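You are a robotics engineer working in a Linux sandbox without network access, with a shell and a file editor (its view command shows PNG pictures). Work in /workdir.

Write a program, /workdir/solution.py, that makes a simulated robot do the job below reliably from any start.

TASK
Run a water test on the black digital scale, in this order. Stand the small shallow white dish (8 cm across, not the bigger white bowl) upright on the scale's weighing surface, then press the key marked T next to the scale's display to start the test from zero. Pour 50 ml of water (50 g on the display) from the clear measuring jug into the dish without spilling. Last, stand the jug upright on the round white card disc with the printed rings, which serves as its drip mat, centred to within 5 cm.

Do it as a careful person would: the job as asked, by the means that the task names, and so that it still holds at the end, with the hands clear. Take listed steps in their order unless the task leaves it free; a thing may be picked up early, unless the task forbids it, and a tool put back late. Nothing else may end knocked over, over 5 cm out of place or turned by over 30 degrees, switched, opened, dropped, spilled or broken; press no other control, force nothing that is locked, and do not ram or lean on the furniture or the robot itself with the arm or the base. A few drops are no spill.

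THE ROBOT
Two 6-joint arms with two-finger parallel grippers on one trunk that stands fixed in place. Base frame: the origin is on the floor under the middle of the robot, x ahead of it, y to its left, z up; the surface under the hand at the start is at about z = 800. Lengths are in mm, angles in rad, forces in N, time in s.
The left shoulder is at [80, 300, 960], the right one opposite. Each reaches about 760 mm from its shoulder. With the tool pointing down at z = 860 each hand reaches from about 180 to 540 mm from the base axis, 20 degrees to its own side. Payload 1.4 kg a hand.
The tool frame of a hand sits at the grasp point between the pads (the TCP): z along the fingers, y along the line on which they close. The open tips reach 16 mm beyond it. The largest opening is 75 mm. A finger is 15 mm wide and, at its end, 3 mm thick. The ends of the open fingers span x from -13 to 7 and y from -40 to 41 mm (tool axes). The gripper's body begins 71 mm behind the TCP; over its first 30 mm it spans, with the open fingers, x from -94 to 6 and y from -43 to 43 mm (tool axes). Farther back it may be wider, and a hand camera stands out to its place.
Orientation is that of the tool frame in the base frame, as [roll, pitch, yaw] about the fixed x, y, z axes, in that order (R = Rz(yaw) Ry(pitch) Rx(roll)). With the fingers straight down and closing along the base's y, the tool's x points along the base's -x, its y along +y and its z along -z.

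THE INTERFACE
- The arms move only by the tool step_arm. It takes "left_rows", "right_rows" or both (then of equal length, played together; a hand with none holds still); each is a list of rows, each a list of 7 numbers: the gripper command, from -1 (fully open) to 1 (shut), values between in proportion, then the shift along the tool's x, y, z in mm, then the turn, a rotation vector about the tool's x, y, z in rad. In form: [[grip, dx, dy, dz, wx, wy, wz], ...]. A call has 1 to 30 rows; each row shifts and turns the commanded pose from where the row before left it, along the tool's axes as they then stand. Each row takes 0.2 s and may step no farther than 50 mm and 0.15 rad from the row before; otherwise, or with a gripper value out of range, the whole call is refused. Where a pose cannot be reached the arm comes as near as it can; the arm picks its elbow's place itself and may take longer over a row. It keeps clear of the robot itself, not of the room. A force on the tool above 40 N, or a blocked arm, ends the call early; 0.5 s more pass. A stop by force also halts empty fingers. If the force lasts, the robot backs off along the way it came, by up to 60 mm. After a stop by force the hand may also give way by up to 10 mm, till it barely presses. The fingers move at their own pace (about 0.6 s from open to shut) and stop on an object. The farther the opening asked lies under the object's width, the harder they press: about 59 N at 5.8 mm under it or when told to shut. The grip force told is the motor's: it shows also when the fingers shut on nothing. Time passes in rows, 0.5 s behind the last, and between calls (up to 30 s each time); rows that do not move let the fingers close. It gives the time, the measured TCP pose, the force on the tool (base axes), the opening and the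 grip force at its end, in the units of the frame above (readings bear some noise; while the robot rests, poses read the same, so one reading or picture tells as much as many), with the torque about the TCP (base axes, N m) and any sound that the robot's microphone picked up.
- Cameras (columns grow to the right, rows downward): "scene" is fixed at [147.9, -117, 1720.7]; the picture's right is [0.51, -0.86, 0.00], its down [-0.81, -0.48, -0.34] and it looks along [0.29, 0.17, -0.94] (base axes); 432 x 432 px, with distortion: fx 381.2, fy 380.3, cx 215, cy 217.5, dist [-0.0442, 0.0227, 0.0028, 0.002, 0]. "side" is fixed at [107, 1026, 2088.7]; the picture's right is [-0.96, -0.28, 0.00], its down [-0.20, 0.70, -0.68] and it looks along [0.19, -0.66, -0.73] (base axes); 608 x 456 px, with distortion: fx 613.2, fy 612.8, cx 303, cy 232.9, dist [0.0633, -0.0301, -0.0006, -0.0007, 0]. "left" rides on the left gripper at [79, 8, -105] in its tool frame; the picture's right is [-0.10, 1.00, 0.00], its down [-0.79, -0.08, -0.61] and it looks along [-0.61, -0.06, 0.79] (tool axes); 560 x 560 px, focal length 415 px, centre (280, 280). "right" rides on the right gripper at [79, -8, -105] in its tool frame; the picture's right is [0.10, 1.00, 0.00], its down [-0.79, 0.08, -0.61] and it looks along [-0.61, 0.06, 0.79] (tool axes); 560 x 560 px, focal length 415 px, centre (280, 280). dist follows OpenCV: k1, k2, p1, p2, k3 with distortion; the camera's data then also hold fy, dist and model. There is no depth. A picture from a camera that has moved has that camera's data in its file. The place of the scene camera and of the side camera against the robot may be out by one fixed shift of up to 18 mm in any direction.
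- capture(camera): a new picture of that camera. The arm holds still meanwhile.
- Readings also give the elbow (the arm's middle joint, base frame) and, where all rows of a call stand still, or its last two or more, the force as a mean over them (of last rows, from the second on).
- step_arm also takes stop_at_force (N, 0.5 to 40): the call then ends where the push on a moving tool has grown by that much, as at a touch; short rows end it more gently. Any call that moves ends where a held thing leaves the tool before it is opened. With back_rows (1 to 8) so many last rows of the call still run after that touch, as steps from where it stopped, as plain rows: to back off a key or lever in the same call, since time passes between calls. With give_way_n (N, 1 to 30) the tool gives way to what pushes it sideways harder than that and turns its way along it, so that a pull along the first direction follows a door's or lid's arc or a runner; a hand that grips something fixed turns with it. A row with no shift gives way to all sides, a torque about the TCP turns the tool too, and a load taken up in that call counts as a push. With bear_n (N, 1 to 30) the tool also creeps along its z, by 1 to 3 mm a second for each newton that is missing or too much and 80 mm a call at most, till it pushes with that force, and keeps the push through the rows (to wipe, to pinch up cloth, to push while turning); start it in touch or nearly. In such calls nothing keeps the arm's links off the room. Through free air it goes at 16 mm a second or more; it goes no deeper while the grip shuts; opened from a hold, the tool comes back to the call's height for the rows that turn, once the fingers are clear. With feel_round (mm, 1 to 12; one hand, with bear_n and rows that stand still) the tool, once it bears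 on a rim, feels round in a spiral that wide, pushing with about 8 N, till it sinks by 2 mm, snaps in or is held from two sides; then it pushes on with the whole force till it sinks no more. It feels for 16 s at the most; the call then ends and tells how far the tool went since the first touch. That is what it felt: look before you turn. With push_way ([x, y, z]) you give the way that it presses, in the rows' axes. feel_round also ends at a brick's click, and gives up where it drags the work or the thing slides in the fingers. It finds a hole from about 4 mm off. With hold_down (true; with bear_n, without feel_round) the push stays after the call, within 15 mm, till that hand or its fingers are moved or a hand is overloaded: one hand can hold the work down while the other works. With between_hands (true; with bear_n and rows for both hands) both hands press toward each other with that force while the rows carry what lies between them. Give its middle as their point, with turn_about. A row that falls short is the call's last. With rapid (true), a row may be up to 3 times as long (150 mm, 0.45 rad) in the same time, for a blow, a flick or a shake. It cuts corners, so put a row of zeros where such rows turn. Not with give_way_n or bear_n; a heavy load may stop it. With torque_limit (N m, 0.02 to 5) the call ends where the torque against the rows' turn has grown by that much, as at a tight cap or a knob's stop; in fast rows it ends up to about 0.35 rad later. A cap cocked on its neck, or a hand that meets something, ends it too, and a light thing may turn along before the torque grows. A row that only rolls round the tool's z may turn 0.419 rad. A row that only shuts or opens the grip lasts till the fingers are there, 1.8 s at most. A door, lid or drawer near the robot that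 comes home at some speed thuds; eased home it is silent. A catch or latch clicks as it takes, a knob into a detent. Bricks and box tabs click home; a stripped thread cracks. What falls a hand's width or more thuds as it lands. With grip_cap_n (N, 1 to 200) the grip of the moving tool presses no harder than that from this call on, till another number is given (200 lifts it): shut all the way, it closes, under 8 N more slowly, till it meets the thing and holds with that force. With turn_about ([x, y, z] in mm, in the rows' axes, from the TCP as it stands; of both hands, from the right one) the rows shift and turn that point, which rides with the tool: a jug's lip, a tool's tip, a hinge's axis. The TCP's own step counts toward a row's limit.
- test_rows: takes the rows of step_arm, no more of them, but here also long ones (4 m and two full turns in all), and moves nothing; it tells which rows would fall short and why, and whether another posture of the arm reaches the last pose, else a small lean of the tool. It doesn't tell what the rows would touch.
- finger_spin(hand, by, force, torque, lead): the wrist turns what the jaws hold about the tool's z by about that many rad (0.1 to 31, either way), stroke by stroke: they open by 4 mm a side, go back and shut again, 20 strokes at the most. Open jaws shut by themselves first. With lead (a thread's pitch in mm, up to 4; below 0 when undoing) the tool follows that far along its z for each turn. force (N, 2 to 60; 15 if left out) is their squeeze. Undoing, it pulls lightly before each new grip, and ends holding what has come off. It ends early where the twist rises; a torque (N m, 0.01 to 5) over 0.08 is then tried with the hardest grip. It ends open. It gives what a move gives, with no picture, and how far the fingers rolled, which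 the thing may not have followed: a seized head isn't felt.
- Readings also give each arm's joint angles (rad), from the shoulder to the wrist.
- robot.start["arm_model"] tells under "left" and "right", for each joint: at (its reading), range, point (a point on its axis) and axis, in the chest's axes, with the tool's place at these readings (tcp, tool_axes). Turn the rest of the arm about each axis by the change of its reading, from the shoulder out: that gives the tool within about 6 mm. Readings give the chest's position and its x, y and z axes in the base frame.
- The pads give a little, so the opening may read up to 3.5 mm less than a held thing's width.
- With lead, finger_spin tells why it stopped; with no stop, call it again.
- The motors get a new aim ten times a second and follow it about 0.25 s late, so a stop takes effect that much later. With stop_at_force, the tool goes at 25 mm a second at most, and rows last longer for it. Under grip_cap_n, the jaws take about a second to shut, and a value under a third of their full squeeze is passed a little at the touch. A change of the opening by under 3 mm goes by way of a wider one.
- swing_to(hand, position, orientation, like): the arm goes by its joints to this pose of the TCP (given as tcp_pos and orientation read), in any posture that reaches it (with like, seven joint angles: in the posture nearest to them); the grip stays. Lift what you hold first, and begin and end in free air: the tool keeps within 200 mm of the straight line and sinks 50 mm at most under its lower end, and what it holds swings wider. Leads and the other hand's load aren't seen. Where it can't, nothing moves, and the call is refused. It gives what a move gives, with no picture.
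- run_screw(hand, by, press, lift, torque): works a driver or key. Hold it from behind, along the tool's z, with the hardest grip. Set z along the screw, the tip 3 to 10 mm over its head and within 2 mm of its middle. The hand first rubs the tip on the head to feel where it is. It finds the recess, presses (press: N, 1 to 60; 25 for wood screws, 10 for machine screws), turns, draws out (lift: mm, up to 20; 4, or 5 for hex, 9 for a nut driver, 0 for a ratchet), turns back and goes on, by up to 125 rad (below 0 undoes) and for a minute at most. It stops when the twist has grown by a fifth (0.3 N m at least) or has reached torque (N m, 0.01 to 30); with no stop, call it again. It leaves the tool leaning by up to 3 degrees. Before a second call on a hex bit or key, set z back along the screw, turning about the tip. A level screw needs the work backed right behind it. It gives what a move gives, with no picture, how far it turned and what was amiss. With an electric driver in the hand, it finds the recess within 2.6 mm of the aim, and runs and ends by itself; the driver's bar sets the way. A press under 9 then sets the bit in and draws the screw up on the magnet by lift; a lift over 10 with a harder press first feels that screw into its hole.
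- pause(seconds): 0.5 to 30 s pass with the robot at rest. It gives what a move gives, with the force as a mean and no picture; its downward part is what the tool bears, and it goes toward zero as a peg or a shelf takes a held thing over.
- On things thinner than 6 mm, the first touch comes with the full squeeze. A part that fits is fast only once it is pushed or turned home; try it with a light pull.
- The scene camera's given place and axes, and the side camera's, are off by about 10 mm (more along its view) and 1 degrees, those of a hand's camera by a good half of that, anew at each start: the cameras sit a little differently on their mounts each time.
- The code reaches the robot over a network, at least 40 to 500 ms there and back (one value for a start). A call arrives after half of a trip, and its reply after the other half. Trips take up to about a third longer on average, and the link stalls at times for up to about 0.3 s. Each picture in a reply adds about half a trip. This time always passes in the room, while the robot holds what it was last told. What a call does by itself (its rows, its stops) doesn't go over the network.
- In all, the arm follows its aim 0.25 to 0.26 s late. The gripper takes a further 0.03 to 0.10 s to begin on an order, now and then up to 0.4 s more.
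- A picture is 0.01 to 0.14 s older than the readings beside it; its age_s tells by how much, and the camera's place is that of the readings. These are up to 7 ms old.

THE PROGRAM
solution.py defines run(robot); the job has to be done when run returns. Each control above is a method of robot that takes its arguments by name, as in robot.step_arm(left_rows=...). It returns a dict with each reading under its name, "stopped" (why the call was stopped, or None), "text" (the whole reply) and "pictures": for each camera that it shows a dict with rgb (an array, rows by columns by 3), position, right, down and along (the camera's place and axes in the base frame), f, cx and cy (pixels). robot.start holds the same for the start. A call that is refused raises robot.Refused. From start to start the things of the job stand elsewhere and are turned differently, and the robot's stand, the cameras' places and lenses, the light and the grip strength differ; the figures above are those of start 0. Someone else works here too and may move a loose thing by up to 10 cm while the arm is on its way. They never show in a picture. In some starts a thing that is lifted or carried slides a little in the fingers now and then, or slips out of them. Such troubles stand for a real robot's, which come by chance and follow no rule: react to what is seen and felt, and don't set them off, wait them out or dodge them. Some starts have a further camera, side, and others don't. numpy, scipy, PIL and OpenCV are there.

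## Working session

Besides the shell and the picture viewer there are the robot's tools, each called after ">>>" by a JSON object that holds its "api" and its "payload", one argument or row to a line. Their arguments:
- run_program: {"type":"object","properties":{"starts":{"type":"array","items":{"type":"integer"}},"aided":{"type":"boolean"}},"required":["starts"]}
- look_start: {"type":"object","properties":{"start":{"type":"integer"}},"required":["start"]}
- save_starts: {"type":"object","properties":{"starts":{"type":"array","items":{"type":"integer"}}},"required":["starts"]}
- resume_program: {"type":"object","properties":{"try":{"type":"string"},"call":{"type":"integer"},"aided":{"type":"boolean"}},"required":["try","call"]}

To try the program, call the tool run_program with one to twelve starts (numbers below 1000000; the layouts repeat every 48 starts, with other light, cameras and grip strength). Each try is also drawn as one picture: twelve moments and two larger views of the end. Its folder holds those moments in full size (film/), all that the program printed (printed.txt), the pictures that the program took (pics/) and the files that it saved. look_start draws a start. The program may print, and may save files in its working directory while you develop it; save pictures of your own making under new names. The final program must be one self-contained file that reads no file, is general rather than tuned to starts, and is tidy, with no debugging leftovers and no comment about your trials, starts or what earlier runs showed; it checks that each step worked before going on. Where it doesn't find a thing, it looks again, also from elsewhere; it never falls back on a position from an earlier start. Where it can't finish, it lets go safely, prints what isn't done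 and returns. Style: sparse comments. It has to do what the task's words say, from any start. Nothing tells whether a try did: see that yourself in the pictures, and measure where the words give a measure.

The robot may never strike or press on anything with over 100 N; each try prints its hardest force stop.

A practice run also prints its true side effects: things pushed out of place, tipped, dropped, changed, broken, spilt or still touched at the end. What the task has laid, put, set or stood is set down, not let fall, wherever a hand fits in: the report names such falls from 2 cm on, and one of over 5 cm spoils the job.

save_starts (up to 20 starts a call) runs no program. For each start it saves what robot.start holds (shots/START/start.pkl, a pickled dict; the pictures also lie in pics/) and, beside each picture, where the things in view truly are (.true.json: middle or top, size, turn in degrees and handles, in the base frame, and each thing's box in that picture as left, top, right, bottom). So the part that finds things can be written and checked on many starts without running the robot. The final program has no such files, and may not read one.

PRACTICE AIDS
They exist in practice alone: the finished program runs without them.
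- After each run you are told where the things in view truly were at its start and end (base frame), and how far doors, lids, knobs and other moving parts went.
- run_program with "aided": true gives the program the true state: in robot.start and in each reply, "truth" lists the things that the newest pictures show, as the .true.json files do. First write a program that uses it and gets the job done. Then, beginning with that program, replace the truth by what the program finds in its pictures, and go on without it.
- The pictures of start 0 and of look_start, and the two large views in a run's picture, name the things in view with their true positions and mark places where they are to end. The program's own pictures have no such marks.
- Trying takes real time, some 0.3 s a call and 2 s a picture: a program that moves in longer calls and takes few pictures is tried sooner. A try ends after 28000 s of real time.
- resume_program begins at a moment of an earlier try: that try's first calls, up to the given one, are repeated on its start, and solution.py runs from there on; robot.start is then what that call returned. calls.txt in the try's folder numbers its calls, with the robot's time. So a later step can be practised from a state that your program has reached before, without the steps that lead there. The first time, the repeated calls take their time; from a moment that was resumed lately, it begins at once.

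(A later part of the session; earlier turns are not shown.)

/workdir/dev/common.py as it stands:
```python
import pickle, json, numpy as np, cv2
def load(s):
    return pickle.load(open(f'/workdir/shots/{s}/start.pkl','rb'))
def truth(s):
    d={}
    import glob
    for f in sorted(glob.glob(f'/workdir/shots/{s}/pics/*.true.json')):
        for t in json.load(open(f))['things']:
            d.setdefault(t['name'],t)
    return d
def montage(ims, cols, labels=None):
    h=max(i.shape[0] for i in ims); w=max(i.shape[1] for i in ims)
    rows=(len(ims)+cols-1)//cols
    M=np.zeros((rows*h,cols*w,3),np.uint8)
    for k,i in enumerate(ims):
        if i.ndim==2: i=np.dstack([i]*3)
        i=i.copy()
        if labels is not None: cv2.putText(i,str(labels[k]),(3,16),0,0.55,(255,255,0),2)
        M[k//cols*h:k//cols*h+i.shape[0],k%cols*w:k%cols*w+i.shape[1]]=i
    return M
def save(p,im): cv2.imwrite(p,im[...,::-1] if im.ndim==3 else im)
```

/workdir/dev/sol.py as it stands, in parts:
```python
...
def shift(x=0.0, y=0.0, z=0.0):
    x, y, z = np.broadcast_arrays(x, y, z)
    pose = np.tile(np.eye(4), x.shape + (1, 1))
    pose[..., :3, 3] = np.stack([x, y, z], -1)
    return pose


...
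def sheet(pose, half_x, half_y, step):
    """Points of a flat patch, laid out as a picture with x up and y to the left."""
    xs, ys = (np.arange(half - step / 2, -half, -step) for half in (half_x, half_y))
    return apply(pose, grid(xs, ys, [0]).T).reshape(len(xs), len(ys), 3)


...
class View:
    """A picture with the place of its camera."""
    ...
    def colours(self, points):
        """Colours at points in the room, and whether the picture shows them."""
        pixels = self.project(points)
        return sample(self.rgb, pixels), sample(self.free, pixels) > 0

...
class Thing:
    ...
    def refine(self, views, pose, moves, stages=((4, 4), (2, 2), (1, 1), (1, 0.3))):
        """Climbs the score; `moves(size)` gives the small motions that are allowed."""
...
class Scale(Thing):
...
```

View /workdir/dev/m0.png

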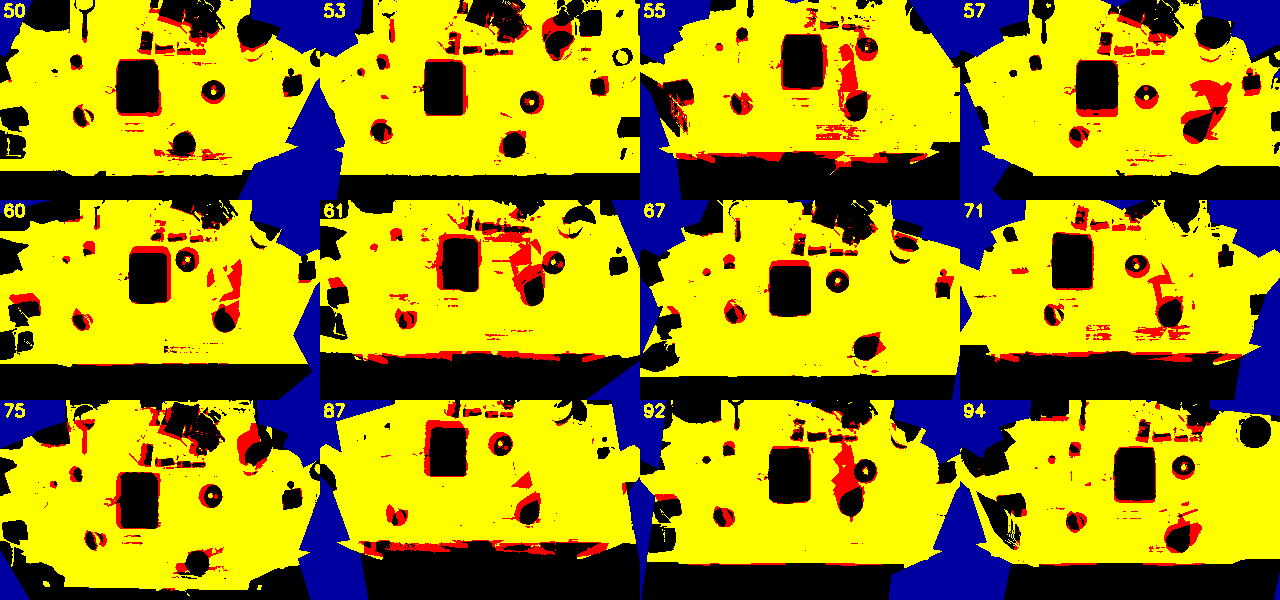

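```bash
cd /workdir/dev; python3 - <<'E'
import pickle,numpy as np,cv2
r=pickle.load(open('../runs/012_start0/e20.pkl','rb'));print(r.keys(),r['text'][:300],{k:v for k,v in r['pictures']['left'].items() if k not in('rgb','C')})
# rebuild glyphs from the fitted scale pose
import sol
from common import *
class A: pass
vals=dict(zip(range(11,25),[0,5,7,16,22,34,39,53,60,78,85,91,93,92]))
G={d:[] for d in '0123456789'};ims=[]
sc=sol.Scale()
for k,v in vals.items():
    p=pickle.load(open(f'../runs/012_start0/e{k}.pkl','rb'))['pictures']['left'];V=sol.View(p);V.given=p['C']
    P,s=sc.refine([V],sol.shift(640,40,800),sc.slides)
    g=V.colours(sol.sheet(P@sol.shift(*sc.DISPLAY),12,30,.25))[0][...,1]
    bg=cv2.GaussianBlur(cv2.dilate(g,np.ones((25,25))),(0,0),6);ink=1-g/bg
    ink=np.clip((ink-.1)/(np.percentile(ink[5:-5,5:-5],97)-.1),0,1);ims.append(np.uint8(ink*255))
    t=str(v)
    for i,d in enumerate(t): G[d].append(cv2.getRectSubPix(ink,(48,72),(80.5+47.6*(i-(len(t)-1)/2),40.5)))
print(P[:3,3],s)
gl={d:np.round(cv2.resize(np.mean(G[d],0),(16,24),interpolation=cv2.INTER_AREA)).astype(np.uint8) for d in G}
for r in range(24): print(' '.join(''.join('#' if x else '.' for x in gl[d][r]) for d in G))
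for d in G: print(np.packbits(gl[d]).tobytes().hex())
save('m.png',montage(ims,5))
E
```

```text
dict_keys(['stopped', 'text', 'taken', 'truth', 'pictures']) taken {'position': array([ 418.1,  183.6, 1038.7]), 'right': array([ 0.7351, -0.0184,  0.6777]), 'down': array([-0.5255, -0.6468,  0.5526]), 'along': array([ 0.4282, -0.7624, -0.4852]), 'f': 415.2, 'cx': 280.0, 'cy': 280.0, 'age_s': 0.109}
[644.30834807  41.40424714 800.        ] 0.7647034996208915
................ ................ ................ ................ ................ ................ ................ ................ ................ ................
......####...... ................ .....#####...... ......###....... ................ ...#######...... ......###....... .#########...... ......###....... .....#####......
....########.... .....#####...... ...##########... ...#########.... ........#####... ..############.. ....########.... .#############.. ...#########.... ...#########....
...##########... ....######...... ..############.. ..###########... .......######... ..###########... ...##########... .#############.. ..###########... ..###########...
..####....###... ..########...... ..####....####.. ..####...#####.. .......######... ..####.......... ..#####...####.. ..........####.. ..####....####.. ..####...####...
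..####....####.. ..###..###...... ..###......###.. .####.....####.. ......#######... ..###........... ..####.....##... ..........####.. .####.....####.. .####.....####..
..###......###.. ..#....###...... ...........###.. ..........####.. ......#######... ..###........... ..###........... ..........###... .####......###.. .####......###..
.####......###.. .......###...... ...........###.. ..........####.. .....###..###... ..###........... .####........... .........###.... ..###.....####.. .####......###..
.####......####. .......###...... ..........####.. ..........####.. ....###...###... ..###..####..... .####........... ........####.... ..###.....####.. .####......###..
.####......####. .......###...... .........#####.. ........#####... ....###...###... ..###########... .####.######.... ........###..... ...##########... .####......####.
.####......####. .......###...... ........#####... ......#####..... ...###....###... ..############.. .############... .......####..... ....########.... .####.....#####.
.####......####. .......###...... .......#####.... ......#####..... ..###.....###... ..####....####.. .######..#####.. .......###...... ...#########.... ..#####.#######.
.####......####. .......###...... ......#####..... ......#######... ..###.....###... ...........####. .####.....####.. ......####...... ..####....####.. ...############.
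.####......####. .......###...... .....#####...... ..........####.. .###.....####... ...........####. .####......####. ......###....... .####......###.. ....#####..###..
.####......###.. .......###...... ....####........ ...........###.. .###.....######. ...........####. .####......####. .....####....... .####......####. ...........###..
..###......###.. .......###...... ...####......... ...........####. .############### ...........####. .####......####. .....####....... .####......####. ...........###..
..###......###.. .......###...... ..####.......... .####......####. .############### ..##.......####. ..###......####. .....###........ .####......####. ..........####..
..####....####.. .......###...... ..####.......... .####.....####.. ..........###... .####.....####.. ..####....####.. ....####........ .####......####. ..###.....###...
...####..####... ..#...########.. .#############.. ..#####..#####.. ..........###... ..####...#####.. ...####..#####.. ....####........ ..####....####.. ..#####.#####...
....########.... ..#############. .##############. ..###########... ..........###... ...##########... ...##########... ....####........ ..###########... ...#########....
.....######..... ..#############. .#############.. ....########.... ..........###... ....########.... .....#######.... ....####........ ....########.... ....#######.....
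................ ................ ................ ................ ................ ................ ................ ................ ................ ................
................ ................ ................ ................ ................ ................ ................ ................ ................ ................
................ ................ ................ ................ ................ ................ ................ ................ ................ ................
000003c00ff01ff83c383c3c381c781c781e781e781e781e781e781e781c381c381c3c3c1e780ff007e0000000000000
0000000007c00fc03fc039c021c001c001c001c001c001c001c001c001c001c001c001c023fc3ffe3ffe000000000000
000007c01ff83ffc3c3c381c001c001c003c007c00f801f003e007c00f001e003c003c007ffc7ffe7ffc000000000000
000003801ff03ff83c7c783c003c003c003c00f803e003e003f8003c001c001e781e783c3e7c3ff80ff0000000000000
0000000000f801f801f803f803f807380e380e381c38383838387078707e7fff7fff0038003800380038000000000000
00001fc03ffc3ff83c0038003800380039e03ff83ffc3c3c001e001e001e001e301e783c3c7c1ff80ff0000000000000
000003800ff01ff83e3c3c183800780078007bf07ff87e7c783c781e781e781e381e3c3c1e7c1ff807f0000000000000
00007fc07ffc7ffc003c003c0038007000f000e001e001c003c003800780078007000f000f000f000f00000000000000
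000003801ff03ff83c3c783c781c383c383c1ff80ff01ff03c3c781c781e781e781e781e3c3c3ff80ff0000000000000
000007c01ff03ff83c78783c781c781c781c781e783e3efe1ffe0f9c001c001c003c38383ef81ff00fe0000000000000
```

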